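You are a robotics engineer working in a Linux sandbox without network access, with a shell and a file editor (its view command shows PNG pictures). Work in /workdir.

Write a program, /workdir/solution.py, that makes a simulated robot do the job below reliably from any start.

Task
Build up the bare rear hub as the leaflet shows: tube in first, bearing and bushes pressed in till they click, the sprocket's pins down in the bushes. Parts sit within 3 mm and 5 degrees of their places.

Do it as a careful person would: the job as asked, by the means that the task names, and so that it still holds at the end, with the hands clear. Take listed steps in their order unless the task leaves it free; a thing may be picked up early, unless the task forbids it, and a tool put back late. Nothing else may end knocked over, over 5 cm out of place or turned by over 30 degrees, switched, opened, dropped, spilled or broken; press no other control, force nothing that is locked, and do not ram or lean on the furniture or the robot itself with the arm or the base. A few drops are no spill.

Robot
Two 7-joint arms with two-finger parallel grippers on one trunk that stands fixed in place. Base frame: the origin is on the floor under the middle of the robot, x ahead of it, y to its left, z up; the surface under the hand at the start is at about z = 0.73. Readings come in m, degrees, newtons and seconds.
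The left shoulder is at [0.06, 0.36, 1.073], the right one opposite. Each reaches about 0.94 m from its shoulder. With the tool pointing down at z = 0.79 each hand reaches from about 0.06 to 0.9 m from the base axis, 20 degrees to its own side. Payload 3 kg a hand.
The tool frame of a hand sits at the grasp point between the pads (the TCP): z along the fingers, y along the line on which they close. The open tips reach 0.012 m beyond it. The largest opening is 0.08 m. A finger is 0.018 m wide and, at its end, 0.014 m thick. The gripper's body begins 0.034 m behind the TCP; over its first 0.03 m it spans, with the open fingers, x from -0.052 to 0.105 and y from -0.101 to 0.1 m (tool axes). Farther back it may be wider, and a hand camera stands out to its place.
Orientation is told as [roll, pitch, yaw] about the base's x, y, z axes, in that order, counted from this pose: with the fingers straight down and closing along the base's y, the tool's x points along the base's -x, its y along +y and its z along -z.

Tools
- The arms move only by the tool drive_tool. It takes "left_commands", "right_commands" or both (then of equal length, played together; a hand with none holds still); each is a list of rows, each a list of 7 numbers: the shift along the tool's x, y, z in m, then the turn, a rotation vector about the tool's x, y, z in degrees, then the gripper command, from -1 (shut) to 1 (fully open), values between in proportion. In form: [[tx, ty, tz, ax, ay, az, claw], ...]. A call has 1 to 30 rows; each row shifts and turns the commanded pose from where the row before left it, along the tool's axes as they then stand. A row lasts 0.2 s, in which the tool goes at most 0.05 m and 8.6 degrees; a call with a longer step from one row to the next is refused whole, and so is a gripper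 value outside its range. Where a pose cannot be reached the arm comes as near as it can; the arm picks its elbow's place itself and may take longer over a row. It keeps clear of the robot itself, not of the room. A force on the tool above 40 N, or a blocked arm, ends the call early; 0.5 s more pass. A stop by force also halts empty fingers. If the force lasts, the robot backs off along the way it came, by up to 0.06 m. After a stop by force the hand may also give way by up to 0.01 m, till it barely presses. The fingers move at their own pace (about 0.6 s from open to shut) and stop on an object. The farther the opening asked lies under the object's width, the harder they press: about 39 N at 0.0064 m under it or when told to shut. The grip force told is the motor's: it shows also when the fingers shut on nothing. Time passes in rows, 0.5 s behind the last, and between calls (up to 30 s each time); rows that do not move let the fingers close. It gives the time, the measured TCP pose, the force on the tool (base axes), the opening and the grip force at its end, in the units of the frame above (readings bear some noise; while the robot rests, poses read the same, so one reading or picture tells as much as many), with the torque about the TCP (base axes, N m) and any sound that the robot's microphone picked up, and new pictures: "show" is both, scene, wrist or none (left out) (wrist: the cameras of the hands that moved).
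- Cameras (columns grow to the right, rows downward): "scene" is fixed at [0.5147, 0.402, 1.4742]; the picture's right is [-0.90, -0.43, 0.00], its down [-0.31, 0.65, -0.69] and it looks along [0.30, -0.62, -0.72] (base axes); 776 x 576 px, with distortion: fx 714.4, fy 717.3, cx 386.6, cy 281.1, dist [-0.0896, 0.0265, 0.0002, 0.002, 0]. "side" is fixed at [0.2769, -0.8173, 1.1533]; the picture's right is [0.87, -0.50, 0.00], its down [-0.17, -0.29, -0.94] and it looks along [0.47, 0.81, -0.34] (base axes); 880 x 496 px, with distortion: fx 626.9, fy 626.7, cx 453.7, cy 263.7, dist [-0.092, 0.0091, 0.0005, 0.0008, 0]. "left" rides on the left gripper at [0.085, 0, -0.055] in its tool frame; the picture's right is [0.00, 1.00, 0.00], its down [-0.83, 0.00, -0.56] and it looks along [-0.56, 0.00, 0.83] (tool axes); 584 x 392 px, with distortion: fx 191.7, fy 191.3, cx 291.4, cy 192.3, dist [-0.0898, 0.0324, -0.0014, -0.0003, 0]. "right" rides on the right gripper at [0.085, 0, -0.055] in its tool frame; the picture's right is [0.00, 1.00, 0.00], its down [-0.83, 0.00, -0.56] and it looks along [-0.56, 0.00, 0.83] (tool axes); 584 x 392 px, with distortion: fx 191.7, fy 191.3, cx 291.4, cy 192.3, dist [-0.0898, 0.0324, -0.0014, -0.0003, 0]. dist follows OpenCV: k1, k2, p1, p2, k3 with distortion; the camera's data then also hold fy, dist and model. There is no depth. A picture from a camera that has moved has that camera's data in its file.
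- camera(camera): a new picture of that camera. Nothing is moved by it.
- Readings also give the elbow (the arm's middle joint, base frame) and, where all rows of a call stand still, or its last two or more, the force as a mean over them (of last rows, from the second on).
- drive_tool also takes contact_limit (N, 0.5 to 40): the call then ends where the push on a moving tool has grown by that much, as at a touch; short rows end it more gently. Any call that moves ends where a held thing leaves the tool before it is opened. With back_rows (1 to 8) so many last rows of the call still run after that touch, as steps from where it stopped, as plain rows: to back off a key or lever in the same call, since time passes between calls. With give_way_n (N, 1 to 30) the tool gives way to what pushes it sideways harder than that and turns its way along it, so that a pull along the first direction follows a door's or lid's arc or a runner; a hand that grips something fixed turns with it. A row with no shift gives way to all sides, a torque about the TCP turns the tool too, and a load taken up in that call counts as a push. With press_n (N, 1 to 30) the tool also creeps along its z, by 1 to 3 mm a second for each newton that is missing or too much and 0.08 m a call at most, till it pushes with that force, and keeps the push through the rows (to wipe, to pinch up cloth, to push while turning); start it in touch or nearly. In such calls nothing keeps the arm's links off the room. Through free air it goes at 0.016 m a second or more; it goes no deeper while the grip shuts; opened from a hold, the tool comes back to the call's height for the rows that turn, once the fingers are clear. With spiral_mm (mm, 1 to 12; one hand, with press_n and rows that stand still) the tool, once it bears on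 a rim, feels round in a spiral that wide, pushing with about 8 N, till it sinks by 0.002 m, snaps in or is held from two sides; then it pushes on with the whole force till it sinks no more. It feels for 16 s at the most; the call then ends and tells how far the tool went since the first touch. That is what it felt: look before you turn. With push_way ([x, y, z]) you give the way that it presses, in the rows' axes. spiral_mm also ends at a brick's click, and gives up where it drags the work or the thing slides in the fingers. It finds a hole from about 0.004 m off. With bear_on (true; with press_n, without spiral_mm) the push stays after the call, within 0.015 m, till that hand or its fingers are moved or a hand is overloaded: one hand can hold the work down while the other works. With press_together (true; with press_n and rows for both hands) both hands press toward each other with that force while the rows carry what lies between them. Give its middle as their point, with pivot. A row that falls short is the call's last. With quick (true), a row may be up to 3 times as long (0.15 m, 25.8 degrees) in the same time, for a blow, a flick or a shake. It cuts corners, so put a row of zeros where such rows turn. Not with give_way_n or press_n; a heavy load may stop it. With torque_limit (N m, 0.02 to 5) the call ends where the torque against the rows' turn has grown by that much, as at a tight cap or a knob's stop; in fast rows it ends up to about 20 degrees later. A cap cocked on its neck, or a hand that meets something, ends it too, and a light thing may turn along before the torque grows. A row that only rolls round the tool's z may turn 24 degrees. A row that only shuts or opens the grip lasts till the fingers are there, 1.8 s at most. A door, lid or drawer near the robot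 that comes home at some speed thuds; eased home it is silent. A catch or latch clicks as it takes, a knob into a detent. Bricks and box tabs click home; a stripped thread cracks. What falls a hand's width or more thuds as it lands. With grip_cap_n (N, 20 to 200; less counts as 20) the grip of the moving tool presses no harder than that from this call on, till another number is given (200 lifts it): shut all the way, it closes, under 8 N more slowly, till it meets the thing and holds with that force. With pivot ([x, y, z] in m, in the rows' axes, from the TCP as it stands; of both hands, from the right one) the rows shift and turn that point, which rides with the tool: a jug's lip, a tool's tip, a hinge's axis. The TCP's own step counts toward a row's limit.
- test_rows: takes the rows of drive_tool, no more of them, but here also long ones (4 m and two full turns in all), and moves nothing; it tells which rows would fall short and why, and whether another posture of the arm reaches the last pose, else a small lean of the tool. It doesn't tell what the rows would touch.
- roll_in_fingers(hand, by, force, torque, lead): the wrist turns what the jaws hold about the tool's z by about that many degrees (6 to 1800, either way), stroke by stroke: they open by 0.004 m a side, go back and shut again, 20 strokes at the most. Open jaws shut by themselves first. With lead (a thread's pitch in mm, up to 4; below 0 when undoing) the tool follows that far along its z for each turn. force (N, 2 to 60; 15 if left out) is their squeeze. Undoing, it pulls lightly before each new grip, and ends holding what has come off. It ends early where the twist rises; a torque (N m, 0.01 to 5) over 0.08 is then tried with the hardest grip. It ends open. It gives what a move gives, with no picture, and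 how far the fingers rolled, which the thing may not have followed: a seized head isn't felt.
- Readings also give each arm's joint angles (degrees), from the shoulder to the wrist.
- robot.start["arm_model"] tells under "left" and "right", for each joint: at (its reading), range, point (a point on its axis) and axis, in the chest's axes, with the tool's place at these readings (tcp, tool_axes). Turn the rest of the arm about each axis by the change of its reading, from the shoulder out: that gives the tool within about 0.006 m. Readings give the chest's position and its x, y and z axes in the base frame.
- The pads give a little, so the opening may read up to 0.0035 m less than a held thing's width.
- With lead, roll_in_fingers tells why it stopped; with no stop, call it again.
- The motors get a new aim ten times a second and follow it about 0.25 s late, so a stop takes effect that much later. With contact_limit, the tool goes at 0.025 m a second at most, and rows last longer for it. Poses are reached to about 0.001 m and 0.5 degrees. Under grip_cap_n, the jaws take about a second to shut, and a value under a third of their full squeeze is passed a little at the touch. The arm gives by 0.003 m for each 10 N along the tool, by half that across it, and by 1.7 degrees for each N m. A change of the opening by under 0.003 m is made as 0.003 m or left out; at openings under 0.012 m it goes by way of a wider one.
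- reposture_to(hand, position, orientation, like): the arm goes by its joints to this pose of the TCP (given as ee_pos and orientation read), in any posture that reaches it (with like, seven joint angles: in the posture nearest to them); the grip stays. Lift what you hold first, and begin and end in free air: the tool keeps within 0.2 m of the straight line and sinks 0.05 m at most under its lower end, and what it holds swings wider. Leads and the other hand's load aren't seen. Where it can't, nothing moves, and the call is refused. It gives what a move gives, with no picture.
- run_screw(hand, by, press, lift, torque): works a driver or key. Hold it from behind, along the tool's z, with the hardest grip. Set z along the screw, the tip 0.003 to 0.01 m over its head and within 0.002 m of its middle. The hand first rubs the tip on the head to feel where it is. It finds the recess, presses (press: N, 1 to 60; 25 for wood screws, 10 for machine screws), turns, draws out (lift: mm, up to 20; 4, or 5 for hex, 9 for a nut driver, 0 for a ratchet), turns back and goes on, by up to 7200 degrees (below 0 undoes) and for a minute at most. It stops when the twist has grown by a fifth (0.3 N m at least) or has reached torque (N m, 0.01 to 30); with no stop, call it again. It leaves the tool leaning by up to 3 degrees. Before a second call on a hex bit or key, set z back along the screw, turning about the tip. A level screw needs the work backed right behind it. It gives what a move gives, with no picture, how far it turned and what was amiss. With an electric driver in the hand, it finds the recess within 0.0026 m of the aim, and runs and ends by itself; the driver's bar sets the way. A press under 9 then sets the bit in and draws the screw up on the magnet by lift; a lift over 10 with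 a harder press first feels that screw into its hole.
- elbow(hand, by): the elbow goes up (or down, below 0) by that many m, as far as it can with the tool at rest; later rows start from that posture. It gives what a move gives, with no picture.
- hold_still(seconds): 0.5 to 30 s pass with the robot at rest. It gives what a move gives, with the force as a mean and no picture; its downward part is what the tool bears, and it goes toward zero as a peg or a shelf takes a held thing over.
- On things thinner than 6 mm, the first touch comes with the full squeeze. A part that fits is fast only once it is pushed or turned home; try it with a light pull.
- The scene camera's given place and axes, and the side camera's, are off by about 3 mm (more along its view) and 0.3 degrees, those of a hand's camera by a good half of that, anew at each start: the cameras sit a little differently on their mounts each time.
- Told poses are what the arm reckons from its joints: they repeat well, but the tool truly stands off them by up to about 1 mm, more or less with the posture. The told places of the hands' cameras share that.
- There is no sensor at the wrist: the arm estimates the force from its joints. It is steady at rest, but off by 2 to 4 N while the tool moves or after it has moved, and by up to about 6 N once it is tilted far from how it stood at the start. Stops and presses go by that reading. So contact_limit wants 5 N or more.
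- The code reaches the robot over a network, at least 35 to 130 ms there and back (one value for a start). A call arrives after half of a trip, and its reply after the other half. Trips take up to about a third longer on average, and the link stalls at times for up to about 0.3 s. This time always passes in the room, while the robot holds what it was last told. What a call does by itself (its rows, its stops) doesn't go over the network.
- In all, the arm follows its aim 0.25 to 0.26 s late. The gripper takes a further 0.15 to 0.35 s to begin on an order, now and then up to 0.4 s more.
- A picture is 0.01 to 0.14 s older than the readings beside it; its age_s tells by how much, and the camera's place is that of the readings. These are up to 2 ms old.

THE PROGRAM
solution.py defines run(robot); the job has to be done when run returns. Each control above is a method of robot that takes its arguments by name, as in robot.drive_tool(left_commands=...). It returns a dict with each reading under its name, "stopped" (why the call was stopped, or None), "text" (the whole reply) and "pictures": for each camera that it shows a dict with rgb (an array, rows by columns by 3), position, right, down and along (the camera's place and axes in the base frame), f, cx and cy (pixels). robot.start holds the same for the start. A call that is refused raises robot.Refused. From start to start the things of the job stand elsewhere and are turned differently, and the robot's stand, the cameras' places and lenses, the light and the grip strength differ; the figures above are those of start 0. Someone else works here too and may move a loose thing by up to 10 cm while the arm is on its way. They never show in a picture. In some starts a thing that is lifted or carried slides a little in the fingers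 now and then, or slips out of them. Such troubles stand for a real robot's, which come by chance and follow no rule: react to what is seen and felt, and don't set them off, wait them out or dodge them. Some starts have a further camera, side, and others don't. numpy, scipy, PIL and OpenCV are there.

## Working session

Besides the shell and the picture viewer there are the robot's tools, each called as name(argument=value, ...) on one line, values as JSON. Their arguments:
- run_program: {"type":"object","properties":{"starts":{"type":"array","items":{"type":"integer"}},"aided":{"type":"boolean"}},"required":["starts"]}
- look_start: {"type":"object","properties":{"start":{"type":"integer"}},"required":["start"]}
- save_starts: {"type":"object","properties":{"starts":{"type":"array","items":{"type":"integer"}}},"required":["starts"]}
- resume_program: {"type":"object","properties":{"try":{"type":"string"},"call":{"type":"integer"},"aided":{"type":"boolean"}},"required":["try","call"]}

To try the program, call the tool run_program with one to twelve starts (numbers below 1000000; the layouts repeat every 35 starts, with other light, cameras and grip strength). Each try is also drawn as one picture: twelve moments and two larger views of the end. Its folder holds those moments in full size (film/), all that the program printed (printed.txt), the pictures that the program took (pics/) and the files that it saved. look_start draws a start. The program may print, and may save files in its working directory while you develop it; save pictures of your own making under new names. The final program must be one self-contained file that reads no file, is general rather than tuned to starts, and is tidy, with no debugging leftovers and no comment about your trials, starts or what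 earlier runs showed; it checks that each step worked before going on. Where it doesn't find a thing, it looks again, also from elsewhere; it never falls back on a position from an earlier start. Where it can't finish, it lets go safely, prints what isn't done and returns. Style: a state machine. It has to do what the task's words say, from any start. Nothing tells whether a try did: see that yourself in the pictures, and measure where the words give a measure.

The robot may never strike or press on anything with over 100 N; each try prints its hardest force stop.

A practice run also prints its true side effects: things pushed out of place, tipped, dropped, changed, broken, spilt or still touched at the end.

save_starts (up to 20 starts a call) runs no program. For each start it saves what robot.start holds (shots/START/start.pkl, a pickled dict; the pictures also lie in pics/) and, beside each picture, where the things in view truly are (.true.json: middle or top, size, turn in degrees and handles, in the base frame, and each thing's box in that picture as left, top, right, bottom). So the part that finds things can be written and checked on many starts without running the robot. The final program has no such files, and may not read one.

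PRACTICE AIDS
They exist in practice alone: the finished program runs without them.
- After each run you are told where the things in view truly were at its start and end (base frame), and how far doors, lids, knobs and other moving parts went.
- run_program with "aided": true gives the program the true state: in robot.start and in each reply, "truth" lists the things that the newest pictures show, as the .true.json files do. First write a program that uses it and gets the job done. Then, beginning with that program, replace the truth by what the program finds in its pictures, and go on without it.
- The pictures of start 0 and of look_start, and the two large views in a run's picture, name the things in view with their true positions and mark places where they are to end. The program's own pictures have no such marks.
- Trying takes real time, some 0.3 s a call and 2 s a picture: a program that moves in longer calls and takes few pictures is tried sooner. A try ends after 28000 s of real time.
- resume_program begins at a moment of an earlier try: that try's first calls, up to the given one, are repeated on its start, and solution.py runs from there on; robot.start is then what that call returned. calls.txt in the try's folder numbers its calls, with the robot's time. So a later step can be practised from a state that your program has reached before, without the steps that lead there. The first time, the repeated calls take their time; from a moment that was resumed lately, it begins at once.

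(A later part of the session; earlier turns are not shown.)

```bash
cd /workdir && cat build.sh && cat src/p1_base.py src/p4*.py
```

```text
#!/bin/sh
cd /workdir
cat src/p*.py > solution.py
[ "$1" = final ] || cat dev/tail.py >> solution.py
python -m py_compile solution.py && wc -l solution.py
import copy
import itertools
import math
from collections import namedtuple

import cv2
import numpy as np
from scipy.spatial.transform import Rotation

MM = 0.001
UP = np.array([0.0, 0.0, 1.0])
HANDS = ("left", "right")
FINGERS_DOWN = np.diag([-1.0, 1.0, -1.0])


def turn(axis, degrees):
    return Rotation.from_euler(axis, degrees, degrees=True).as_matrix()


def heading(degrees):
    return np.array([math.cos(math.radians(degrees)), math.sin(math.radians(degrees)), 0.0])


def azimuth(vector):
    return math.degrees(math.atan2(vector[1], vector[0]))


def wrapped(angle, period=360.0):
    return (angle + period / 2) % period - period / 2


def norm(vector):
    return float(np.linalg.norm(vector))


class Frame(namedtuple("Frame", "p R")):
    """A rigid placement: origin p and axes R."""

    def to_world(self, points):
        return np.asarray(points) @ self.R.T + self.p

    def to_local(self, points):
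        return (np.asarray(points) - self.p) @ self.R

    def __matmul__(self, other):
        return Frame(self.to_world(other.p), self.R @ other.R)

    def inverse(self):
        return Frame(-self.p @ self.R, self.R.T)


class Pose(namedtuple("Pose", "p yaw tilt")):
    """A tool pose whose jaws close horizontally. The yaw is not wrapped; a positive tilt raises the camera."""

    @property
    def frame(self):
        return Frame(self.p, turn("z", self.yaw) @ FINGERS_DOWN @ turn("y", self.tilt))

    def shifted(self, by):
        return self._replace(p=self.p + by)

    def at_height(self, z):
        return self._replace(p=np.array([self.p[0], self.p[1], z]))

    def towards(self, goal, step, angle):
        """Evenly spaced poses up to the goal, no more than `step` m and `angle` degrees apart."""
        swing = math.hypot(goal.yaw - self.yaw, goal.tilt - self.tilt)
        count = max(1, math.ceil(norm(goal.p - self.p) / step), math.ceil(swing / angle))
        return [Pose(*(a + (b - a) * k / count for a, b in zip(self, goal))) for k in range(1, count + 1)]


class Kinematics:
    """Tells how comfortably one arm reaches tool poses."""

    def __init__(self, start, hand):
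        model = start["arm_model"][hand]
        chest = np.array(start["chest position"])
        self.points = np.array(model["point"]) + chest
        self.axes = np.array(model["axis"])
        self.axes /= np.linalg.norm(self.axes, axis=1, keepdims=True)
        self.zero = np.radians(model["at"])
        self.limits = np.radians(model["range"])
        self.limits[3, 0] = np.radians(30)  # the arm is at its longest before the elbow meets its stop
        self.tool = Frame(np.array(model["tcp"]) + chest, np.array(model["tool_axes"]).T)
        self.shoulder = self.points[0]
        self.sense = 1.0 if hand == "right" else -1.0

    def radial(self, point):
        return azimuth(point - self.shoulder)

    def forward(self, q):
        R, t = np.tile(np.eye(3), (len(q), 1, 1)), np.zeros((len(q), 3))
        points, axes = [], []
        for j in range(7):
            points.append(R @ self.points[j] + t)
            axes.append(R @ self.axes[j])
            R = R @ Rotation.from_rotvec(np.outer(q[:, j] - self.zero[j], self.axes[j])).as_matrix()
            t = points[-1] - R @ self.points[j]
        return R @ self.tool.p + t, R @ self.tool.R, np.stack(points, 1), np.stack(axes, 1)

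    def solve(self, poses):
        """Joint angles, joint places and the remaining miss, reached by leaning over from the upright tool."""
        goal = np.array([pose.p for pose in poses])
        yaw, tilt = np.array([pose[1:] for pose in poses], float).T
        radial = np.degrees(np.arctan2(*(goal - self.shoulder).T[1::-1]))
        q = np.radians(np.tile([0.0, 30.0, 0.0, 110.0, 0.0, 40.0, 0.0], (len(poses), 1)))
        q[:, 0], q[:, 6] = np.radians(self.sense * radial), np.radians(self.sense * (radial - yaw))
        level = Rotation.from_euler("z", yaw[:, None], degrees=True).as_matrix() @ FINGERS_DOWN
        for lean in np.clip(np.arange(-2, 22) / 10, 0, 1):
            wanted = level @ Rotation.from_euler("y", lean * tilt[:, None], degrees=True).as_matrix()
            p, R, points, axes = self.forward(q)
            twist = Rotation.from_matrix(wanted @ R.transpose(0, 2, 1)).as_rotvec()
            error = np.concatenate([goal - p, 0.3 * twist], 1)
            J = np.concatenate([np.cross(axes, p[:, None] - points), 0.3 * axes], 2)
            gain = np.linalg.solve(J.transpose(0, 2, 1) @ J + 3e-4 * np.eye(6), error[..., None])
            q = np.clip(q + np.clip((J @ gain)[..., 0], -0.3, 0.3), *self.limits.T)
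        return np.degrees(q), points, np.linalg.norm(error, axis=1)


class Setback(Exception):
    """A step did not work out; the job takes a fresh look and goes on from there."""


class Arm:
    """Moves one arm along poses and keeps track of where it is and what it holds."""

    def __init__(self, robot, name):
        self.robot, self.name = robot, name
        self.kinematics = Kinematics(robot.start, name)
        self.mount_error, self.height_error, self.calibrated = shifted(), 0.0, False
        self.offset = np.zeros(3)
        self.load, self.clicks = None, 0
        self.read(robot.start)
        self.opening, self.command = self.gap, self.tool
        self.pose = Pose(self.tool.p, azimuth(-self.tool.R[:, 0]), 0.0)

    def read(self, reply):
        angles = reply[self.name + "_orientation"]
        self.measured = Frame(np.array(reply[self.name + "_ee_pos"]),
                              Rotation.from_euler("xyz", angles, degrees=True).as_matrix() @ FINGERS_DOWN)
        self.gap = reply[self.name + "_finger_gap"]
        self.joints = np.array(reply[self.name + "_joint angles"])
        self.clicks += any("heard" in line and ("snap" in line or "click" in line) for line in reply["text"].splitlines())

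    @property
    def tool(self):
        """The tool's frame, reckoned like the places that its camera gives."""
        return Frame(self.measured.p + self.offset, self.measured.R)

    @property
    def held(self):
        return self.load.at(self.tool @ self.load.frame)

    def drive(self, poses, **options):
        """Plays one row for each pose. Tells whether the rows ran to their end."""
        claw = float(np.clip(self.opening / 0.04 - 1, -1, 1))
        for first in range(0, len(poses), 30):
            rows = []
            for self.pose in poses[first:first + 30]:
                step, self.command = self.command.inverse() @ self.pose.frame, self.pose.frame
                rows.append([*step.p.tolist(), *Rotation.from_matrix(step.R).as_rotvec(degrees=True).tolist(), claw])
            reply = self.robot.drive_tool(**{self.name + "_commands": rows}, **options)
            self.read(reply)
            if reply["stopped"] or norm(self.tool.p - self.command.p) > 1.5 * MM:
                self.adopt_reading()
            if self.load and self.gap < GRIPS[self.load.kind].width - 5 * MM:
                kind, self.load = self.load.kind, None
                raise Setback(f"the {kind.name} slipped out of the fingers")
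            if reply["stopped"]:
                return False
        return True

    def adopt_reading(self):
        tool, yaw = self.tool, self.pose.yaw
        yaw += wrapped(azimuth(tool.R[:, 1]) - 90 - yaw)
        self.pose = Pose(tool.p, yaw, math.degrees(math.atan2(tool.R[2, 0], -tool.R[2, 2])))
        self.command = tool

    def follow(self, *goals, step=35 * MM):
        """Goes through free air from goal to goal and comes to rest at the last."""
        for remaining in (goals, goals[-1:], goals[-1:]):
            poses = [self.pose]
            for goal in remaining:
                if goal is remaining[-1] or norm(np.r_[(goal.p - poses[-1].p) / MM, goal.yaw - poses[-1].yaw]) > 2:
                    poses += poses[-1].towards(goal, step, 7.5)
            if not self.drive(poses[1:] + poses[-1:]):
                raise Setback(f"the {self.name} arm was stopped on its way")
            if norm(self.tool.p - goals[-1].p) < 4 * MM:
                return
        raise Setback(f"the {self.name} arm fell short of its goal")

    def straighten(self):
        """Brings the elbow back over the arm, from where it wanders on long ways."""
        joints = self.kinematics.solve([self.pose])[0][0]
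        if abs(joints - self.joints).max() < (20 if self.pose.p[2] > 1.0 else 35):
            return
        if self.pose.p[2] > 1.0:
            angles = Rotation.from_matrix(self.command.R @ FINGERS_DOWN).as_euler("xyz", degrees=True)
            self.read(self.robot.reposture_to(hand=self.name, position=(self.command.p - self.offset).tolist(),
                                              orientation=angles.tolist(), like=joints.tolist()))
        else:
            self.read(self.robot.elbow(hand=self.name, by=0.1))
        self.adopt_reading()

    def rise(self, z):
        if self.pose.p[2] < z:
            self.follow(self.pose.at_height(z), step=15 * MM)

    def feel(self, goal, step=1 * MM, limit=8):
        """Moves gently to the goal. Tells whether it got there without a touch."""
        return self.drive(self.pose.towards(goal, step, 2), contact_limit=limit)

    def push(self, force, lean=0.0, rows=8, **options):
        """Presses down. Leaning toward the shoulder makes up for the arm's giving way outward."""
        way = -UP - math.tan(math.radians(lean)) * heading(self.kinematics.radial(self.pose.p))
        self.drive([self.pose] * rows, press_n=force, push_way=(way @ self.command.R / norm(way)).tolist(), **options)

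    def set_fingers(self, opening):
        if opening != self.opening:
            self.opening = opening
            self.drive([self.pose])

    def look(self):
        picture = self.robot.camera(camera=self.name)["pictures"][self.name]
        view = View(picture, self.mount_error, self.gap, self.height_error)
        change = view.tool.p - self.tool.p
        self.offset = self.offset + change
        self.pose, self.command = self.pose.shifted(change), Frame(self.command.p + change, self.command.R)
        return view
```

```bash
cd /workdir && cat src/p5*.py; cat dev/tail.py; cat dev/dg.sh
```

```text
TRAVEL = TABLE + 0.15
CLEARANCE = 1.5 * MM
FINGER_ROOM = 12 * MM
RELEASE_ROOM = 4 * MM
TILTS = range(-50, 71, 5)

Choice = namedtuple("Choice", "cost pose")


def hand_points(*gaps):
    shape = HAND_BACK + [prism for gap in gaps for prism in hand_shape(gap)]
    points = np.concatenate([np.r_[prism.corners, prism.points] for prism in shape])
    coarseness = np.where(points[:, 2:] > -35 * MM, 2 * MM, 10 * MM)
    return points[np.unique(np.c_[np.floor(points / coarseness), coarseness], axis=0, return_index=True)[1]]


def fingertip(tilt):
    """The lowest edge of the fingers in the tool frame."""
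    return np.array([-9 * np.clip(tilt / 5, -1, 1), 0, 12]) * MM


class Terrain:
    """The height of the table and the things on it, widened by a narrow and by a wide safety margin."""

    def __init__(self, things):
        self.grid = Grid(1.5 * MM)
        height = np.full(self.grid.cells.shape[:2], TABLE)
        for thing in things:
            for prism in (prism for prism in thing.shape if prism.solid):
                corners = thing.frame.to_world(prism.corners)
                ends = self.grid.index(np.array([corners.min(0), corners.max(0)]))
                window = tuple(slice(first, last + 1) for first, last in ends)
                floor = np.dstack([self.grid.cells[window], np.zeros_like(height[window])])
                enter, leave = prism.span(thing.frame.to_local(floor), UP @ thing.frame.R)
                height[window] = np.maximum(height[window], np.where(enter < leave, leave, 0))
        self.narrow, self.wide = (
            cv2.dilate(height, cv2.getStructuringElement(cv2.MORPH_ELLIPSE, (size, size))) for size in (3, 13))

    def overlap(self, poses, points):
        """How far each pose has to rise for the points to clear the narrow and the wide terrain."""
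        result = []
        for pose in poses:
            world = pose.frame.to_world(points)
            cells = self.grid.index(world)
            result.append([(layer[cells] - world[:, 2]).max() + CLEARANCE for layer in (self.narrow, self.wide)])
        return np.array(result).reshape(-1, 2).T

    def strain(self, arm, poses):
        """How awkward the poses are for the arm; infinite where it cannot take them."""
        q, joints, miss = arm.kinematics.solve(poses)
        low, high = np.degrees(arm.kinematics.limits.T)
        to_limit = np.minimum(q - low, high - q).min(1)
        stretch = np.linalg.norm(joints[:, 4] - joints[:, 0], axis=1)
        wrist = joints[:, 4, None] + 0.08 * np.r_[np.eye(3), -np.eye(3)]
        wrist_clear = (wrist[..., 2] > self.wide[self.grid.index(wrist)]).all(1)
        strain = (np.clip(stretch - 0.68, 0, None) / 0.008 + np.clip(20 - to_limit, 0, None) / 4
                  + np.clip(20 - abs(q[:, 5]), 0, None) / 4 + (q[:, 4] / 60) ** 2 + abs(q[:, 6] + 160) / 200)
        return np.where((miss < 0.5 * MM) & (to_limit > 5) & (stretch < 0.715) & wrist_clear, strain, np.inf)

    def rate(self, arm, poses, points, most_rise, rise_cost=0.0):
        """Raises poses clear of the terrain, at most by a given height, and prices them."""
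        narrow, wide = self.overlap(poses, points)
        rise = np.clip(narrow, 0, None)
        poses = [pose.shifted(up * UP) for pose, up in zip(poses, rise)]
        cost = (rise * rise_cost + np.clip((wide - rise) / (2 * MM), 0, 4)
                + [((pose.tilt - 15) / 12) ** 2 for pose in poses])
        usable = np.flatnonzero(rise <= most_rise)
        if not len(usable):
            return []
        strain = self.strain(arm, [poses[k] for k in usable] + [poses[k].at_height(TRAVEL) for k in usable])
        cost = cost[usable] + strain.reshape(2, -1).max(0)
        return sorted((Choice(c, poses[k]) for c, k in zip(cost, usable) if c < np.inf), key=lambda c: c.cost)

    def passable(self, arm, poses):
        points = hand_points(arm.gap)
        if arm.load:
            points = np.r_[points, arm.load.corners]
        return (self.overlap(poses, points)[1] < -4 * MM).all() and np.isfinite(self.strain(arm, poses)).all()


def yaws(arm, point, base=0.0, period=15.0):
    """The yaws base + k * period that lie within the wrist's range at a point."""
    radial, sense = arm.kinematics.radial(point), arm.kinematics.sense
    options = base % period + period * np.arange(-360 // period, 360 // period + 1)
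    return [float(yaw) for yaw in options if -110 < sense * (yaw - radial) < 215]


def upright_tilt(load):
    """The tilt at which a load, given in the tool frame, stands upright."""
    return math.degrees(math.atan2(load.axis[0], -load.axis[2]))


def in_hand(thing, pose):
    """A thing in the tool frame; if its ends are alike, with the end nearer to the palm as its top."""
    load = thing.at(pose.inverse() @ thing.frame)
    if GRIPS[thing.kind].reversible and load.axis[2] > 0:
        load = load.at(load.frame @ Frame(thing.kind.height * UP, turn("x", 180)))
    return load


def grasp_pose(thing, yaw, tilt):
    """Where the tool takes a thing at a given yaw and tilt."""
    pose = Pose(np.zeros(3), yaw, tilt)
    if abs(thing.axis[2]) > 0.5:
        level = GRIPS[thing.kind].level - thing.kind.height / 2 if thing.axis[2] > 0 else -4 * MM
        return pose._replace(p=thing.middle + (level - pose.frame.to_world(fingertip(tilt))[2]) * UP)
    along = pose.frame.R @ in_hand(thing, pose.frame).axis
    return pose._replace(p=thing.middle + along * 0.3 * thing.kind.height)


def grasp_yaws(arm, thing):
    """The jaws close between the sprocket's bolts, and across the axis of a part that lies on its side."""
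    if thing.kind.turned:
        return yaws(arm, thing.middle, azimuth(thing.frame.R[:, 0]) + 45, 90)
    if abs(thing.axis[2]) < 0.5:
        return yaws(arm, thing.middle, azimuth(thing.axis), 180)
    return yaws(arm, thing.middle)


def plan_picks(arm, thing, terrain):
    """The best pick for each way of holding a thing."""
    standing, width = abs(thing.axis[2]) > 0.5, GRIPS[thing.kind].width
    poses = [grasp_pose(thing, yaw, tilt) for yaw in grasp_yaws(arm, thing) for tilt in TILTS if -30 <= tilt <= 45]
    most_rise = 3.5 * MM if standing else 19 * MM - thing.kind.radius
    best = {}
    for choice in terrain.rate(arm, poses, hand_points(width + 2 * FINGER_ROOM, width + FINGER_ROOM), most_rise):
        best.setdefault(round(upright_tilt(in_hand(thing, choice.pose.frame)) / 5), choice)
    return list(best.values())


def placing_pose(load, point, yaw, tilt):
    """The pose that brings the middle of the load's underside to a point."""
    pose = Pose(np.zeros(3), yaw, tilt)
    return pose._replace(p=point - pose.frame.to_world(load.frame.p))


def plan_insertion(arm, load, hub, seat, terrain):
    """The best pose for letting go of a load in its seat, if there is one."""
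    goal, tilt, width = hub.frame @ seat.place, upright_tilt(load), GRIPS[load.kind].width
    if not TILTS[0] <= tilt <= TILTS[-1]:
        return None
    if load.kind.turned:
        spin = azimuth(Pose(goal.p, 0, tilt).frame.R @ load.frame.R[:, 0])
        options = yaws(arm, goal.p, azimuth(goal.R[:, 0]) - spin, 90)
    else:
        options = yaws(arm, goal.p)
    poses = [placing_pose(load, goal.p, yaw, tilt) for yaw in options]
    least_depth = max(2 * MM, seat.depth / 4)
    choices = terrain.rate(arm, poses, hand_points(width, width + 2 * RELEASE_ROOM), seat.depth - least_depth, 400)
    return choices[0] if choices else None


def plan_press(arm, top, terrain):
    """The best pose for pressing on a point with the tips of the shut fingers."""
    poses = [Pose(top - Pose(top * 0, yaw, tilt).frame.to_world(fingertip(tilt)), yaw, tilt)
             for yaw in yaws(arm, top, arm.pose.yaw) for tilt in range(0, 41, 5)]
    choices = terrain.rate(arm, poses, hand_points(0.0), 0.0)
    return min(choices, key=lambda choice: choice.cost + abs(choice.pose.yaw - arm.pose.yaw) / 60, default=None)


def plan_setting_down(arm, load, spot, terrain):
    """The best pose for leaving a load on the table: upright if it can be, else on its side."""
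    width, choices = GRIPS[load.kind].width, []
    points = hand_points(width, width + 2 * FINGER_ROOM)
    upright = upright_tilt(load)
    for tilt in [upright, *TILTS]:
        lean = abs(wrapped(tilt - upright))
        lies = 60 < lean < 105 and len(load.kind.rests) > 1 and not load.kind.turned
        if -45 < tilt < 66 and (lean < 12 * (not load.kind.turned) + 0.1 or lies):
            poses = [placing_pose(load, spot, yaw, tilt) for yaw in yaws(arm, spot, period=30)]
            sink = poses[0].frame.to_world(load.corners)[:, 2].min() - spot[2]
            extra = 40 + abs(lean - 90) if lies else lean
            choices += [Choice(cost + extra, pose) for cost, pose in
                        terrain.rate(arm, [pose.shifted(-sink * UP) for pose in poses], points, 3 * MM, 2000)[:1]]
    return min(choices, key=lambda choice: choice.cost, default=None)


def viewpoint(target, yaw, tilt, angle, z=TRAVEL):
    """The pose at height z from which the camera sees the target at an angle inward from the fingers' direction."""
    tool = Pose(np.array([0, 0, z]), yaw, tilt).frame
    eye, ray = tool.to_world(CAMERA_MOUNT.p), tool.R @ turn("y", -angle) @ UP
    return Pose(target - eye - ray * (target[2] - eye[2]) / ray[2] + tool.p, yaw, tilt)


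def plan_views(arm, target, terrain, slants, heights=(TRAVEL,)):
    """Viewpoints that see a target at given angles to the vertical, the handiest first."""
    poses = [viewpoint(target, yaw, tilt, tilt + slant, z) for yaw in yaws(arm, target, arm.pose.yaw, 30)
             for tilt in (0, 15, 30) for slant in slants for z in heights if 8 <= tilt + slant <= 45]
    choices = terrain.rate(arm, poses, hand_points(0.08), 0.0)
    return [pose for _, pose in sorted(choices, key=lambda c: c.cost + abs(c.pose.yaw - arm.pose.yaw) / 30)]


def plan_route(arm, goal, terrain):
    """Waypoints to above a goal: up and across, if need be higher or drawn back toward the shoulder."""
    ends = [pose.at_height(max(pose.p[2], TRAVEL)) for pose in (arm.pose, goal)]
    for back, up in sorted(itertools.product((0.0, 0.06, 0.14), (0.0, 0.04, 0.1)), key=sum):
        detour = [pose.shifted(up * UP - back * heading(arm.kinematics.radial(pose.p))) for pose in ends]
        legs = zip([ends[0], *detour], [*detour, ends[1]])
        poses = [pose for a, b in legs for pose in a.towards(b, 0.02, 8) if pose is not a]
        clear = [pose for pose in poses if all(norm(pose.p - end.p) + abs(pose.yaw - end.yaw) * MM > 12 * MM for end in ends)]
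        if not clear or terrain.passable(arm, clear):
            return [ends[0], *detour, ends[1]]
    return None


# ---- development only
import pickle, time, traceback, sys
class _Rec:
    def __init__(s, robot):
        s._r = robot; s.log = [('start', {}, robot.start)]; s.start = robot.start; s.Refused = robot.Refused
        s.t0 = time.time(); s.truth = robot.start.get('truth')
    def __getattr__(s, n):
        f = getattr(s._r, n)
        def g(**kw):
            if time.time() - s.t0 > 1500: raise RuntimeError('dev time cap')
            r = f(**kw); s.log.append((n, kw, r))
            if r.get('truth'): s.truth = r['truth']
            if n == 'drive_tool':
                h = 'left' if 'left_commands' in kw else 'right'
                o = {k: v for k, v in kw.items() if 'commands' not in k and k != 'push_way'}
                extra = [l for l in r['text'].splitlines() if 'heard' in l or 'spiral' in l or 'felt' in l]
                if o or r['stopped'] or extra:
                    _d('    #%d' % (len(s.log) - 1), h[0], len(kw[h + '_commands']), o, np.array(r[h + '_ee_pos']) * 1000, 'F', r[h + '_ft_force'], 'g', r[h + '_finger_gap'], (r['stopped'] or '')[:70], *extra)
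            elif n != 'camera': _d('    #%d' % (len(s.log) - 1), n, r[kw['hand'] + '_joint angles'])
            return r
        return g
_f = open('diag.txt', 'w')
np.set_printoptions(precision=1, suppress=True, linewidth=200)
def _d(*a):
    print(*a, file=_f, flush=True)
def _err(t):
    c = [x for x in (_R.truth or []) if x['name'].split()[-1] == t.kind.name]
    if not c: return ''
    x = min(c, key=lambda x: norm(t.middle - x['centre']))
    return 'err%s tilt%s' % ((t.middle - x['centre']) * 1000, x.get('tilt'))
_fit = fit
def fit(thing, views, *a, **k):
    m = _fit(thing, views, *a, **k); c = sys._getframe(1).f_code.co_name
    if c in ('check_load', 'grasp', 'find_in_seat', 'calibrate'):
        t = m.thing; l = t.at(views[-1].tool.inverse() @ t.frame)
        _d('    #%d fit' % (len(_R.log) - 1), c, t.kind.name, 'q%.2f' % m.quality, _err(t), *(('load', l.frame.p * 1000, 'up%.1f' % upright_tilt(l)) if c in ('check_load', 'grasp') else ()))
    return m
_recognise = recognise
def recognise(things, views, *a, **k):
    m = _recognise(things, views, *a, **k); c = sys._getframe(1).f_code.co_name
    if c in ('relocate', 'relocate_hub') or c == 'check_neighbours' and m.quality < .5:
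        _d('    #%d' % (len(_R.log) - 1), c, m.thing.kind.name, 'q%.2f' % m.quality, m.thing.middle * 1000, _err(m.thing))
    return m
_run = run
def run(robot):
    global _R
    _R = _Rec(robot); t0 = time.time(); snaps = []
    def wrap(name):
        f = getattr(Job, name)
        def g(job):
            t = job.transfer
            _d('%s #%d t%d' % (name, len(_R.log) - 1, time.time() - t0), job.arm.name if job.arm else '',
               *((t.part.kind.name, t.part.middle * 1000, 'c%.1f y%.0f t%.0f' % (t.cost, t.pick.yaw, t.pick.tilt), t.seat and t.seat.place.p * 1000) if t and name in ('approach', 'grasp') else ()),
               *(('reach%.1f y%.0f t%.0f' % (job.reach * 1000, job.arm.pose.yaw, job.arm.pose.tilt),) if name == 'insert' else ()))
            try: return f(job)
            except Exception as e:
                _d('  !!', repr(e)); raise
            finally:
                if name == 'survey': _d('   ', *['%s%s' % (t.kind.name[:3], (t.middle * 1000).round()) for t in job.bench.things()])
                snaps.append((name, len(_R.log) - 1, [(t.kind.name, t.frame.p, t.frame.R) for t in job.bench.things()],
                              {a.name: (tuple(a.mount_error), a.height_error, a.load and (a.load.kind.name, *a.load.frame)) for a in job.arms}, [i for i, s in enumerate(SEATS) if not any(s is o for o in job.bench.seats)]))
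        setattr(Job, name, g)
    for name in STATE_NAMES: wrap(name)
    _look = Job.look
    def look(job):
        a = job.arm
        if a.load and sys._getframe(1).f_code.co_name == 'insert':
            g = job.bench.hub.frame @ job.seat.place
            _d('    INS', job.seat.kind.name, 'depth %.1f/%.1f' % ((g.p[2] + job.seat.depth - a.held.frame.p[2]) * 1000, job.reach * 1000), 'off', (turn('z', a.pose.yaw).T @ (a.held.frame.p - g.p))[:2] * (-1000, 1000),
               'spin %.1f' % wrapped(azimuth(g.R[:, 0]) - azimuth(a.held.frame.R[:, 0]), 90) * job.seat.kind.turned, 'SPIRAL' * ('spiral_mm' in _R.log[-1][1]))
        return _look(job)
    Job.look = look
    try: _run(_R)
    except Exception: _d(traceback.format_exc()); print('CRASH', traceback.format_exc()[-300:])
    finally:
        _d('end t%d' % (time.time() - t0), 'calls', len(_R.log), 'sim', [r['time_s'] for _, _, r in _R.log if 'time_s' in r][-1])
        for _, _, r in _R.log[1:]:
            for p in r.get('pictures', {}).values(): p['rgb'] = None
        pickle.dump(_R.log, open('log.pkl', 'wb')); pickle.dump(snaps, open('snaps.pkl', 'wb'))
STATE_NAMES = 'begin survey choose calibrate approach grasp carry align insert inspect press set_down recover give_up finish'.split()
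#!/bin/sh
# compact diag: dg.sh run
grep -v "^carry\|^align\|^choose\|^recover\|^press\|^inspect" /workdir/runs/$1*/diag.txt | grep -v "r [0-6] {'contact_limit': 8}.*[0-9] $\|l [0-6] {'contact_limit': 8}.*[0-9] $" | sed "s/{'contact_limit': 8}//; s/stopped in row/stop/; s/(.* hand): //; s/the force on the tool changed.*//; s/relocate_hub hub/hub/; s/check_load/cl/; s/  */ /g"
```

```bash
cd /workdir && cat src/p6*.py
```

```text
SURE, LIKELY = 0.45, 0.3
HOVER = 12 * MM
PARKING = Pose(np.array([0.45, 0.40, 1.04]), -180.0, 0.0)
STATIONS = [((0.66, 0.28), (0.66, 0.09)), ((0.58, 0.20), (0.60, 0.0)), ((0.70, 0.38), (0.70, 0.16))]
MOST_SETBACKS = 5

Transfer = namedtuple("Transfer", "cost arm part pick seat")


def mirrored(pose, arm):
    """A pose of the left arm, or its mirror image for the right one."""
    side = -arm.kinematics.sense
    return Pose(pose.p * (1, side, 1), pose.yaw * side, pose.tilt)


class Bench:
    """What is known about the things on the table, and which seats are still empty."""

    def __init__(self):
        self.assembly, self.seats = copy.copy(HUB), list(SEATS)
        self.fixed, self.loose, self.bare_spots = {}, [], []

    @property
    def hub(self):
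        return self.fixed["hub"]

    def things(self, but=None):
        return [thing for thing in (*self.fixed.values(), *self.loose) if thing is not but]

    def terrain(self, but=None):
        return Terrain(self.things(but))

    def next_seats(self):
        return [seat for seat in self.seats if seat.kind is self.seats[0].kind]

    def take_stock(self, views, held):
        """Finds everything anew. Gives the kinds of the parts that are still missing."""
        leaflet = find_leaflet(views)
        if leaflet and leaflet.quality > (SURE if self.fixed else LIKELY):
            self.fixed["leaflet"] = leaflet.thing
        if not self.fixed:
            raise Setback("the leaflet is not in sight")
        hub = find_large(self.assembly, views, [self.fixed["leaflet"]])
        if hub is None or hub.quality < LIKELY:
            raise Setback("the hub is not in sight")
        self.fixed["hub"] = hub.thing.set_on(TABLE)
        self.loose, wanted = [], [seat.kind for seat in self.seats] + [BLOCK]
        for kind in held:
            wanted.remove(kind)
        for kind in (SPROCKET, BLOCK):
            self.accept([find_large(kind, views, self.things())] if kind in wanted else [], wanted)
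        small = [kind for kind in (TUBE, BEARING, BUSH, COLLAR) if kind in wanted]
        table = find_table(views, self.hub)
        self.accept(find_small(small, views, table, self.things()) if small else [], wanted)
        self.bare_spots = find_bare_spots(views, table)
        return [kind for kind in wanted if kind is not BLOCK]

    def accept(self, matches, wanted):
        for thing, quality, _ in filter(None, matches):
            apart = all(norm((thing.middle - other.middle)[:2]) > 15 * MM for other in self.loose)
            if quality > 0.75 * SURE and thing.kind in wanted and apart:
                wanted.remove(thing.kind)
                self.loose.append(thing.set_on(TABLE))

    def replace(self, old, new):
        self.loose = [new if thing is old else thing for thing in self.loose if new or thing is not old]

    def relocate(self, part, views, radius, any_way_up=False):
        """Finds a loose part again near its place."""
        options = [part.set_on(TABLE)]
        if any_way_up and not part.kind.turned:
            options += guesses([part.kind], np.r_[part.middle[:2], TABLE])
        match = recognise(options, views, radius, self.things(part), 0.3)
        if fit(match.thing, views[-1:], slack(0.5), self.things(part)).quality < LIKELY:
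            raise Setback(f"the {part.kind.name} is not where it was")
        self.replace(part, match.thing)
        return match.thing

    def check_neighbours(self, part, view):
        for thing in self.loose:
            if thing is not part and norm(thing.middle - part.middle) < 0.12 + thing.kind.radius:
                if view.sees(thing.corners, self.things(thing)).mean() > 0.8:
                    match = recognise([thing], [view], 6 * MM, self.things(thing), 0.3)
                    if match.quality < 0.4 * SURE:
                        raise Setback(f"the {thing.kind.name} has been moved")
                    if match.quality > SURE:
                        self.replace(thing, match.thing.set_on(TABLE))

    def relocate_hub(self, views, radius=8 * MM, covers=()):
        others = [*self.things(self.hub), *covers]
        match = recognise([self.hub.set_on(TABLE)], views, radius, others, 0.3)
        if fit(match.thing, views[-1:], slack(0.5), others).quality < SURE:
            raise Setback("the hub is not where it was")
        self.fixed["hub"] = match.thing

    def find_in_seat(self, seat, view):
        """The seat's part, if the view shows it in the seat or standing out of it."""
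        home, others = seat.kind.at(self.hub.frame @ seat.place), [self.hub]
        if seat.kind is TUBE:  # only its mouth shows inside the boss
            home, others = home._replace(shape=home.shape[1:2]), []
        options = [home.at(home.frame @ Frame(height * UP, turn("z", yaw))) for yaw in (0, 90)[:1 + seat.kind.turned]
                   for height in np.arange(0, seat.depth + 8 * MM, 1.5 * MM)]
        guess = max((scan(thing, [view], MM, MM, others) for thing in options), key=lambda score: score[0])[1]
        match = fit(guess, [view], slack((0.3, 0.3, 3), 1, seat.kind.turned), others)
        return seat.kind.at(match.thing.frame) if match.quality > 0.8 * SURE else None

    def fill(self, seat, part):
        """From now on the seat's part counts as a piece of the hub."""
        self.seats = [other for other in self.seats if other is not seat]
        quarters = round(azimuth((self.hub.frame.inverse() @ part.frame).R[:, 0]) / 90)
        place = seat.place @ shifted(R=turn("z", 90 * quarters))
        self.assembly.shape = self.assembly.shape + [prism.placed(place) for prism in seat.kind.shape]
        if seat.kind is BUSH:
            self.assembly.rests = [shifted(R=turn("z", yaw)) for yaw in range(0, 360, 10)]
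        self.fixed["hub"] = self.assembly.at(self.hub.frame)


class Job:
    """The state machine. Each state does one step, checks it and returns the next state."""

    def __init__(self, robot):
        self.arms = [Arm(robot, name) for name in HANDS]
        self.bench = Bench()
        self.arm = self.transfer = None
        self.surveys = self.setbacks = self.presses = 0

    def travel(self, arm, goal, but=None):
        route = plan_route(arm, goal, self.bench.terrain(but)) if "hub" in self.bench.fixed else [goal]
        if route is None:
            raise Setback(f"the {arm.name} arm has no clear way")
        arm.follow(*route)
        arm.straighten()
        if norm(arm.pose.p - goal.p) > 3 * MM:
            arm.follow(goal, step=20 * MM)

    def park(self, arm):
        goal = mirrored(PARKING, arm)
        if norm(arm.pose.p - goal.p) > 0.01:
            self.travel(arm, goal)

    def look_down_on(self, target, pose, but=None):
        """Looks at a target from as nearly straight above as the tool's orientation in a pose allows."""
        arm, terrain = self.arm, self.bench.terrain(but)
        wide = arm.load is not None and arm.load.kind is SPROCKET
        steepest = 5 if wide else np.clip(pose.tilt, 8, 30)
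        for angle, z in itertools.product((steepest, steepest + 12), (TRAVEL + 0.04 * wide, TRAVEL + 0.06)):
            spot = viewpoint(target, pose.yaw, pose.tilt, angle, z)
            if terrain.passable(arm, [spot]):
                break
        else:
            spot = pose.at_height(TRAVEL + 0.04 * wide)
        self.travel(arm, spot, but)
        return self.look()

    def look(self):
        """A view in which the arm's load is accounted for."""
        arm = self.arm
        view = arm.look()
        if arm.load:
            self.check_load(view)
            view.blockers.append(arm.load.at(view.tool @ arm.load.frame))
        return view

    def check_load(self, view):
        """Notices when the load has slid or swung in the fingers, and finds it anew."""
        arm, others = self.arm, [self.bench.hub]
        held, yaw = arm.load.at(view.tool @ arm.load.frame), 3 * arm.load.kind.turned
        steady = fit(held, [view], slack((0.3, 0.3, 0.3), 0, yaw / 10), others, view.tool.R)
        slid = fit(held, [view], slack((4, 0.5, 4), (0, 8), yaw), others, view.tool.R, reaches=(7, 5, 3, 2, 1.5, 1.2))
        shift = norm(view.project(steady.thing.middle) - view.project(held.middle))
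        if slid.quality > steady.quality * (1.0 if shift > 1.0 else 1.4):
            arm.load = slid.thing.at(view.tool.inverse() @ slid.thing.frame)

    def plan_transfers(self, arms, parts, seats):
        """The cheapest way to bring each part to each seat, by their indices."""
        plans, insertions, whole = {}, {}, self.bench.terrain()
        for i, part in enumerate(parts):
            terrain = self.bench.terrain(part)
            for arm in arms:
                change = 2 * (arm is not self.arm) + 2 * (not arm.calibrated)
                for pick in plan_picks(arm, part, terrain):
                    load = in_hand(part, pick.pose.frame)
                    for j, seat in enumerate(seats):
                        key = arm.name, j, round(upright_tilt(load) / 5), abs(part.axis[2]) > 0.5
                        if key not in insertions:
                            insertions[key] = plan_insertion(arm, load, self.bench.hub, seat,
                                                             whole if len(parts) > 1 else terrain)
                        if insertions[key]:
                            plan = Transfer(pick.cost + insertions[key].cost + change, arm, part, pick.pose, seat)
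                            plans[i, j] = min(plans.get((i, j), plan), plan, key=lambda option: option.cost)
        return plans

    def plan_relay(self, arms, part):
        """The cheapest way to move a part to where it can be taken differently."""
        terrain, plans = self.bench.terrain(part), []
        for arm in arms:
            for pick in plan_picks(arm, part, terrain):
                drop = self.plan_rest(arm, in_hand(part, pick.pose.frame), terrain, 1)
                if drop:
                    plans.append(Transfer(pick.cost + drop.cost, arm, part, pick.pose, None))
        return min(plans, key=lambda plan: plan.cost, default=None)

    def plan_rest(self, arm, load, terrain, count):
        options = [plan_setting_down(arm, load, spot, terrain) for spot in self.bench.bare_spots[:count]]
        return min(filter(None, options), key=lambda option: option.cost, default=None)

    def begin(self):
        for arm in self.arms:
            self.park(arm)
        return self.survey

    def survey(self):
        views, stations = [], STATIONS[self.surveys % len(STATIONS)]
        self.surveys += 1
        if self.arm:
            self.park(self.arm)
        for self.arm in self.arms:
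            for x, y in stations:
                self.travel(self.arm, mirrored(Pose(np.array([x, y, 1.02]), PARKING.yaw, 20.0), self.arm))
                views.append(self.look())
            self.park(self.arm)
        missing = self.bench.take_stock(views, [arm.load.kind for arm in self.arms if arm.load])
        if missing and (self.surveys == 1 or len(missing) == len(self.bench.next_seats()) and missing[0] is self.bench.seats[0].kind):
            raise Setback(f"the {missing[0].name} is not in sight")
        return self.choose

    def choose(self):
        if not self.bench.seats:
            return self.finish
        for arm in self.arms:
            if arm.load:
                self.arm = arm
                return self.carry
        seats = self.bench.next_seats()
        parts = [thing for thing in self.bench.loose if thing.kind is seats[0].kind]
        if not parts:
            raise Setback(f"the {seats[0].kind.name} is not in sight")
        plans = self.plan_transfers(self.arms, parts, seats)
        pairings = [[plans[pair] for pair in enumerate(order) if pair in plans]
                    for order in itertools.permutations(range(len(seats)))]
        options = min(pairings, key=lambda pairing: sum(plan.cost - 100 for plan in pairing))
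        options = options or list(filter(None, (self.plan_relay(self.arms, part) for part in parts)))
        if not options:
            raise Setback(f"the {seats[0].kind.name} is out of reach")
        self.transfer = min(options, key=lambda plan: plan.cost)
        if self.transfer.arm is not self.arm:
            self.park(self.arm)
            self.arm = self.transfer.arm
        return self.approach if self.arm.calibrated else self.calibrate

    def calibrate(self):
        """Learns how the camera sits on its mount from views all round the hub."""
        arm, bench = self.arm, self.bench
        options = plan_views(arm, bench.hub.frame.p + 0.06 * UP, bench.terrain(), (0, 25), (TRAVEL, TRAVEL + 0.06))
        spots = options[:1]
        for _ in range(3 * bool(options)):
            spots.append(max(options, key=lambda pose: min(
                norm(pose.frame.to_world(CAMERA_MOUNT.p) - spot.frame.to_world(CAMERA_MOUNT.p))
                + 0.1 * norm(pose.frame.R - spot.frame.R) for spot in spots)))
        views = []
        for spot in sorted(spots, key=lambda pose: -arm.kinematics.sense * pose.yaw):
            self.travel(arm, spot)
            views.append(arm.look())
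        hub = recognise([bench.hub], views, 8 * MM, bench.things(bench.hub)).thing
        match = fit(hub, views, resting(hub, 3), bench.things(bench.hub), mount=slack(1.7, 0.4, 0.6),
                    reaches=(4, 3, 2, 1.5, 1.2, 1.2))
        if match.quality < SURE:
            raise Setback("the hub is not where it was")
        arm.mount_error, arm.height_error, arm.calibrated = match.mount, match.thing.frame.p[2] - TABLE, True
        bench.fixed["hub"] = match.thing.set_on(TABLE)
        return self.approach

    def approach(self):
        arm, bench, (_, _, part, pick, seat) = self.arm, self.bench, self.transfer
        arm.set_fingers(min(0.08, GRIPS[part.kind].width + 2 * FINGER_ROOM))
        self.views = [self.look_down_on(part.middle, pick)]
        part = bench.relocate(part, self.views, 12 * MM, any_way_up=True)
        bench.check_neighbours(part, self.views[0])
        plan = self.plan_transfers([arm], [part], [seat]).get((0, 0)) if seat else None
        self.transfer = plan or self.plan_relay([arm], part)
        return self.grasp if self.transfer else self.choose

    def grasp(self):
        arm, bench, (_, _, part, pick, seat) = self.arm, self.bench, self.transfer
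        self.travel(arm, pick.shifted(45 * MM * UP))
        found = bench.relocate(part, self.views + [arm.look()], 3 * MM)
        turned = wrapped(azimuth((found.frame.R @ part.frame.R.T)[:, 0]))
        pick = pick.shifted((found.middle - part.middle) * (1, 1, 0))._replace(yaw=pick.yaw + turned)
        arm.follow(pick.shifted(35 * MM * UP))
        if not arm.feel(pick, 3 * MM):
            raise Setback(f"the fingers touched something beside the {part.kind.name}")
        arm.set_fingers(0.0)
        if abs(arm.gap + 1 * MM - GRIPS[part.kind].width) > 2.5 * MM:
            arm.set_fingers(GRIPS[part.kind].width + FINGER_ROOM)
            raise Setback(f"the fingers missed the {part.kind.name}")
        view = arm.look()
        held = found.set_on(TABLE)
        held = held.moved(-view.tool.R[:, 1] * view.tool.to_local(held.middle)[1])
        held = fit(held, [view], slack((3, 3, 0.3), 0, 5 * part.kind.turned), bench.things(found)).thing
        arm.load = in_hand(held, view.tool)
        bench.replace(found, None)
        self.tries = 0
        arm.rise(TRAVEL)
        return self.carry

    def plan_seating(self, seats):
        terrain = self.bench.terrain()
        for seat in seats:
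            choice = plan_insertion(self.arm, self.arm.load, self.bench.hub, seat, terrain)
            if choice:
                return seat, choice.pose
        return None, None

    def carry(self):
        seats = sorted(self.bench.next_seats(), key=lambda seat: seat is not self.transfer.seat)
        self.seat, pose = self.plan_seating(seats)
        if pose is None:
            return self.set_down
        self.views = [self.look_down_on(self.bench.hub.frame.p + 0.06 * UP, pose)]
        self.bench.relocate_hub(self.views)
        return self.align

    def align(self):
        arm, bench = self.arm, self.bench
        seat, pose = self.plan_seating([self.seat])
        if pose is None:
            return self.carry
        opening = (bench.hub.frame @ seat.place).p[2] + seat.depth
        self.reach = opening - pose.frame.to_world(arm.load.frame.p)[2]
        self.travel(arm, pose.shifted((self.reach + HOVER) * UP))
        bench.relocate_hub(self.views + [self.look()], 3 * MM)
        return self.insert

    def insert(self):
        arm, seat = self.arm, self.seat
        goal = self.bench.hub.frame @ seat.place
        opening = goal.p + seat.depth * UP
        self.clicks, self.presses = arm.clicks, 0
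        for height in (8 * MM, 5 * MM, 2.5 * MM):
            spin = wrapped(azimuth(goal.R[:, 0]) - azimuth(arm.held.frame.R[:, 0]), 90) * seat.kind.turned
            arm.feel(arm.pose.shifted(opening + height * UP - arm.held.frame.p)._replace(yaw=arm.pose.yaw + spin))
        arm.feel(arm.pose.shifted(opening - self.reach * UP - arm.held.frame.p))
        if opening[2] - arm.held.frame.p[2] < self.reach - 1.5 * MM:
            arm.push(10, rows=2, spiral_mm=3)
        self.look()
        depth, lean = opening[2] - arm.held.frame.p[2], math.degrees(math.acos(min(1, arm.held.axis[2])))
        if depth < min(self.reach - 1.5 * MM, 9 * MM) or lean > 7:
            self.tries += 1
            self.count_setback(f"the {seat.kind.name} did not go in")
            arm.rise(TRAVEL)
            return self.carry if self.tries < 2 else self.set_down
        arm.load = None
        arm.set_fingers(GRIPS[seat.kind].width + 2 * RELEASE_ROOM)
        arm.rise(TRAVEL)
        return self.inspect

    def inspect(self):
        arm, bench, seat = self.arm, self.bench, self.seat
        home = seat.kind.at(bench.hub.frame @ seat.place)
        spots = plan_views(arm, home.middle, Terrain(bench.things() + [home.moved(seat.depth * UP)]), (28,))
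        if spots:
            self.travel(arm, spots[0])
        view = arm.look()
        bench.relocate_hub([view], covers=[home])
        part = bench.find_in_seat(seat, view)
        if part is None:
            raise Setback(f"the {seat.kind.name} is not in its seat")
        self.proud = part.frame.p[2] - home.frame.p[2]
        waiting = seat.pressed and arm.clicks == self.clicks
        clicked = arm.clicks > self.clicks
        if (waiting or self.proud > (4 if clicked else 2.5) * MM) and self.presses < 3:
            return self.press
        if self.proud > 2.5 * MM and self.presses == 3:
            raise Setback(f"the {seat.kind.name} does not go home")
        bench.fill(seat, part)
        return self.choose

    def press(self):
        arm, bench, seat = self.arm, self.bench, self.seat
        top = (bench.hub.frame @ seat.place).p + seat.kind.height * UP
        choice = plan_press(arm, top, bench.terrain())
        if choice is None:
            raise Setback(f"the {seat.kind.name} cannot be pressed")
        arm.set_fingers(0.0)
        self.travel(arm, choice.pose.shifted((self.proud + 12 * MM) * UP))
        arm.feel(choice.pose.shifted((self.proud + 2 * MM) * UP), 2 * MM)
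        arm.push(30 if seat.pressed else 12, lean=11)
        self.presses += 1
        arm.rise(TRAVEL)
        arm.set_fingers(0.05)
        return self.inspect

    def set_down(self):
        arm, bench = self.arm, self.bench
        choice = self.plan_rest(arm, arm.load, bench.terrain(), 5)
        if choice is None:
            raise Setback(f"there is no room for the {arm.load.kind.name}")
        self.travel(arm, choice.pose.shifted(15 * MM * UP))
        arm.feel(choice.pose.shifted(-1 * MM * UP), limit=6)
        kind, arm.load = arm.load.kind, None
        arm.set_fingers(min(0.08, GRIPS[kind].width + 2 * FINGER_ROOM))
        arm.rise(TRAVEL)
        return self.survey

    def count_setback(self, reason):
        self.setbacks += 1
        print(f"Setback: {reason}.")

    def recover(self):
        for arm in self.arms:
            arm.rise(TRAVEL)
        return self.survey

    def give_up(self):
        print("Not done:", ", ".join(seat.kind.name for seat in self.bench.seats))
        return None

    def finish(self):
        self.park(self.arm)
        print("The hub is built up.")
        return None


def run(robot):
    job = Job(robot)
    state = job.begin
    while state:
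        try:
            state = state()
        except (Setback, robot.Refused) as trouble:
            job.count_setback(trouble)
            state = job.recover
        if job.setbacks > MOST_SETBACKS:
            state = job.give_up()
```

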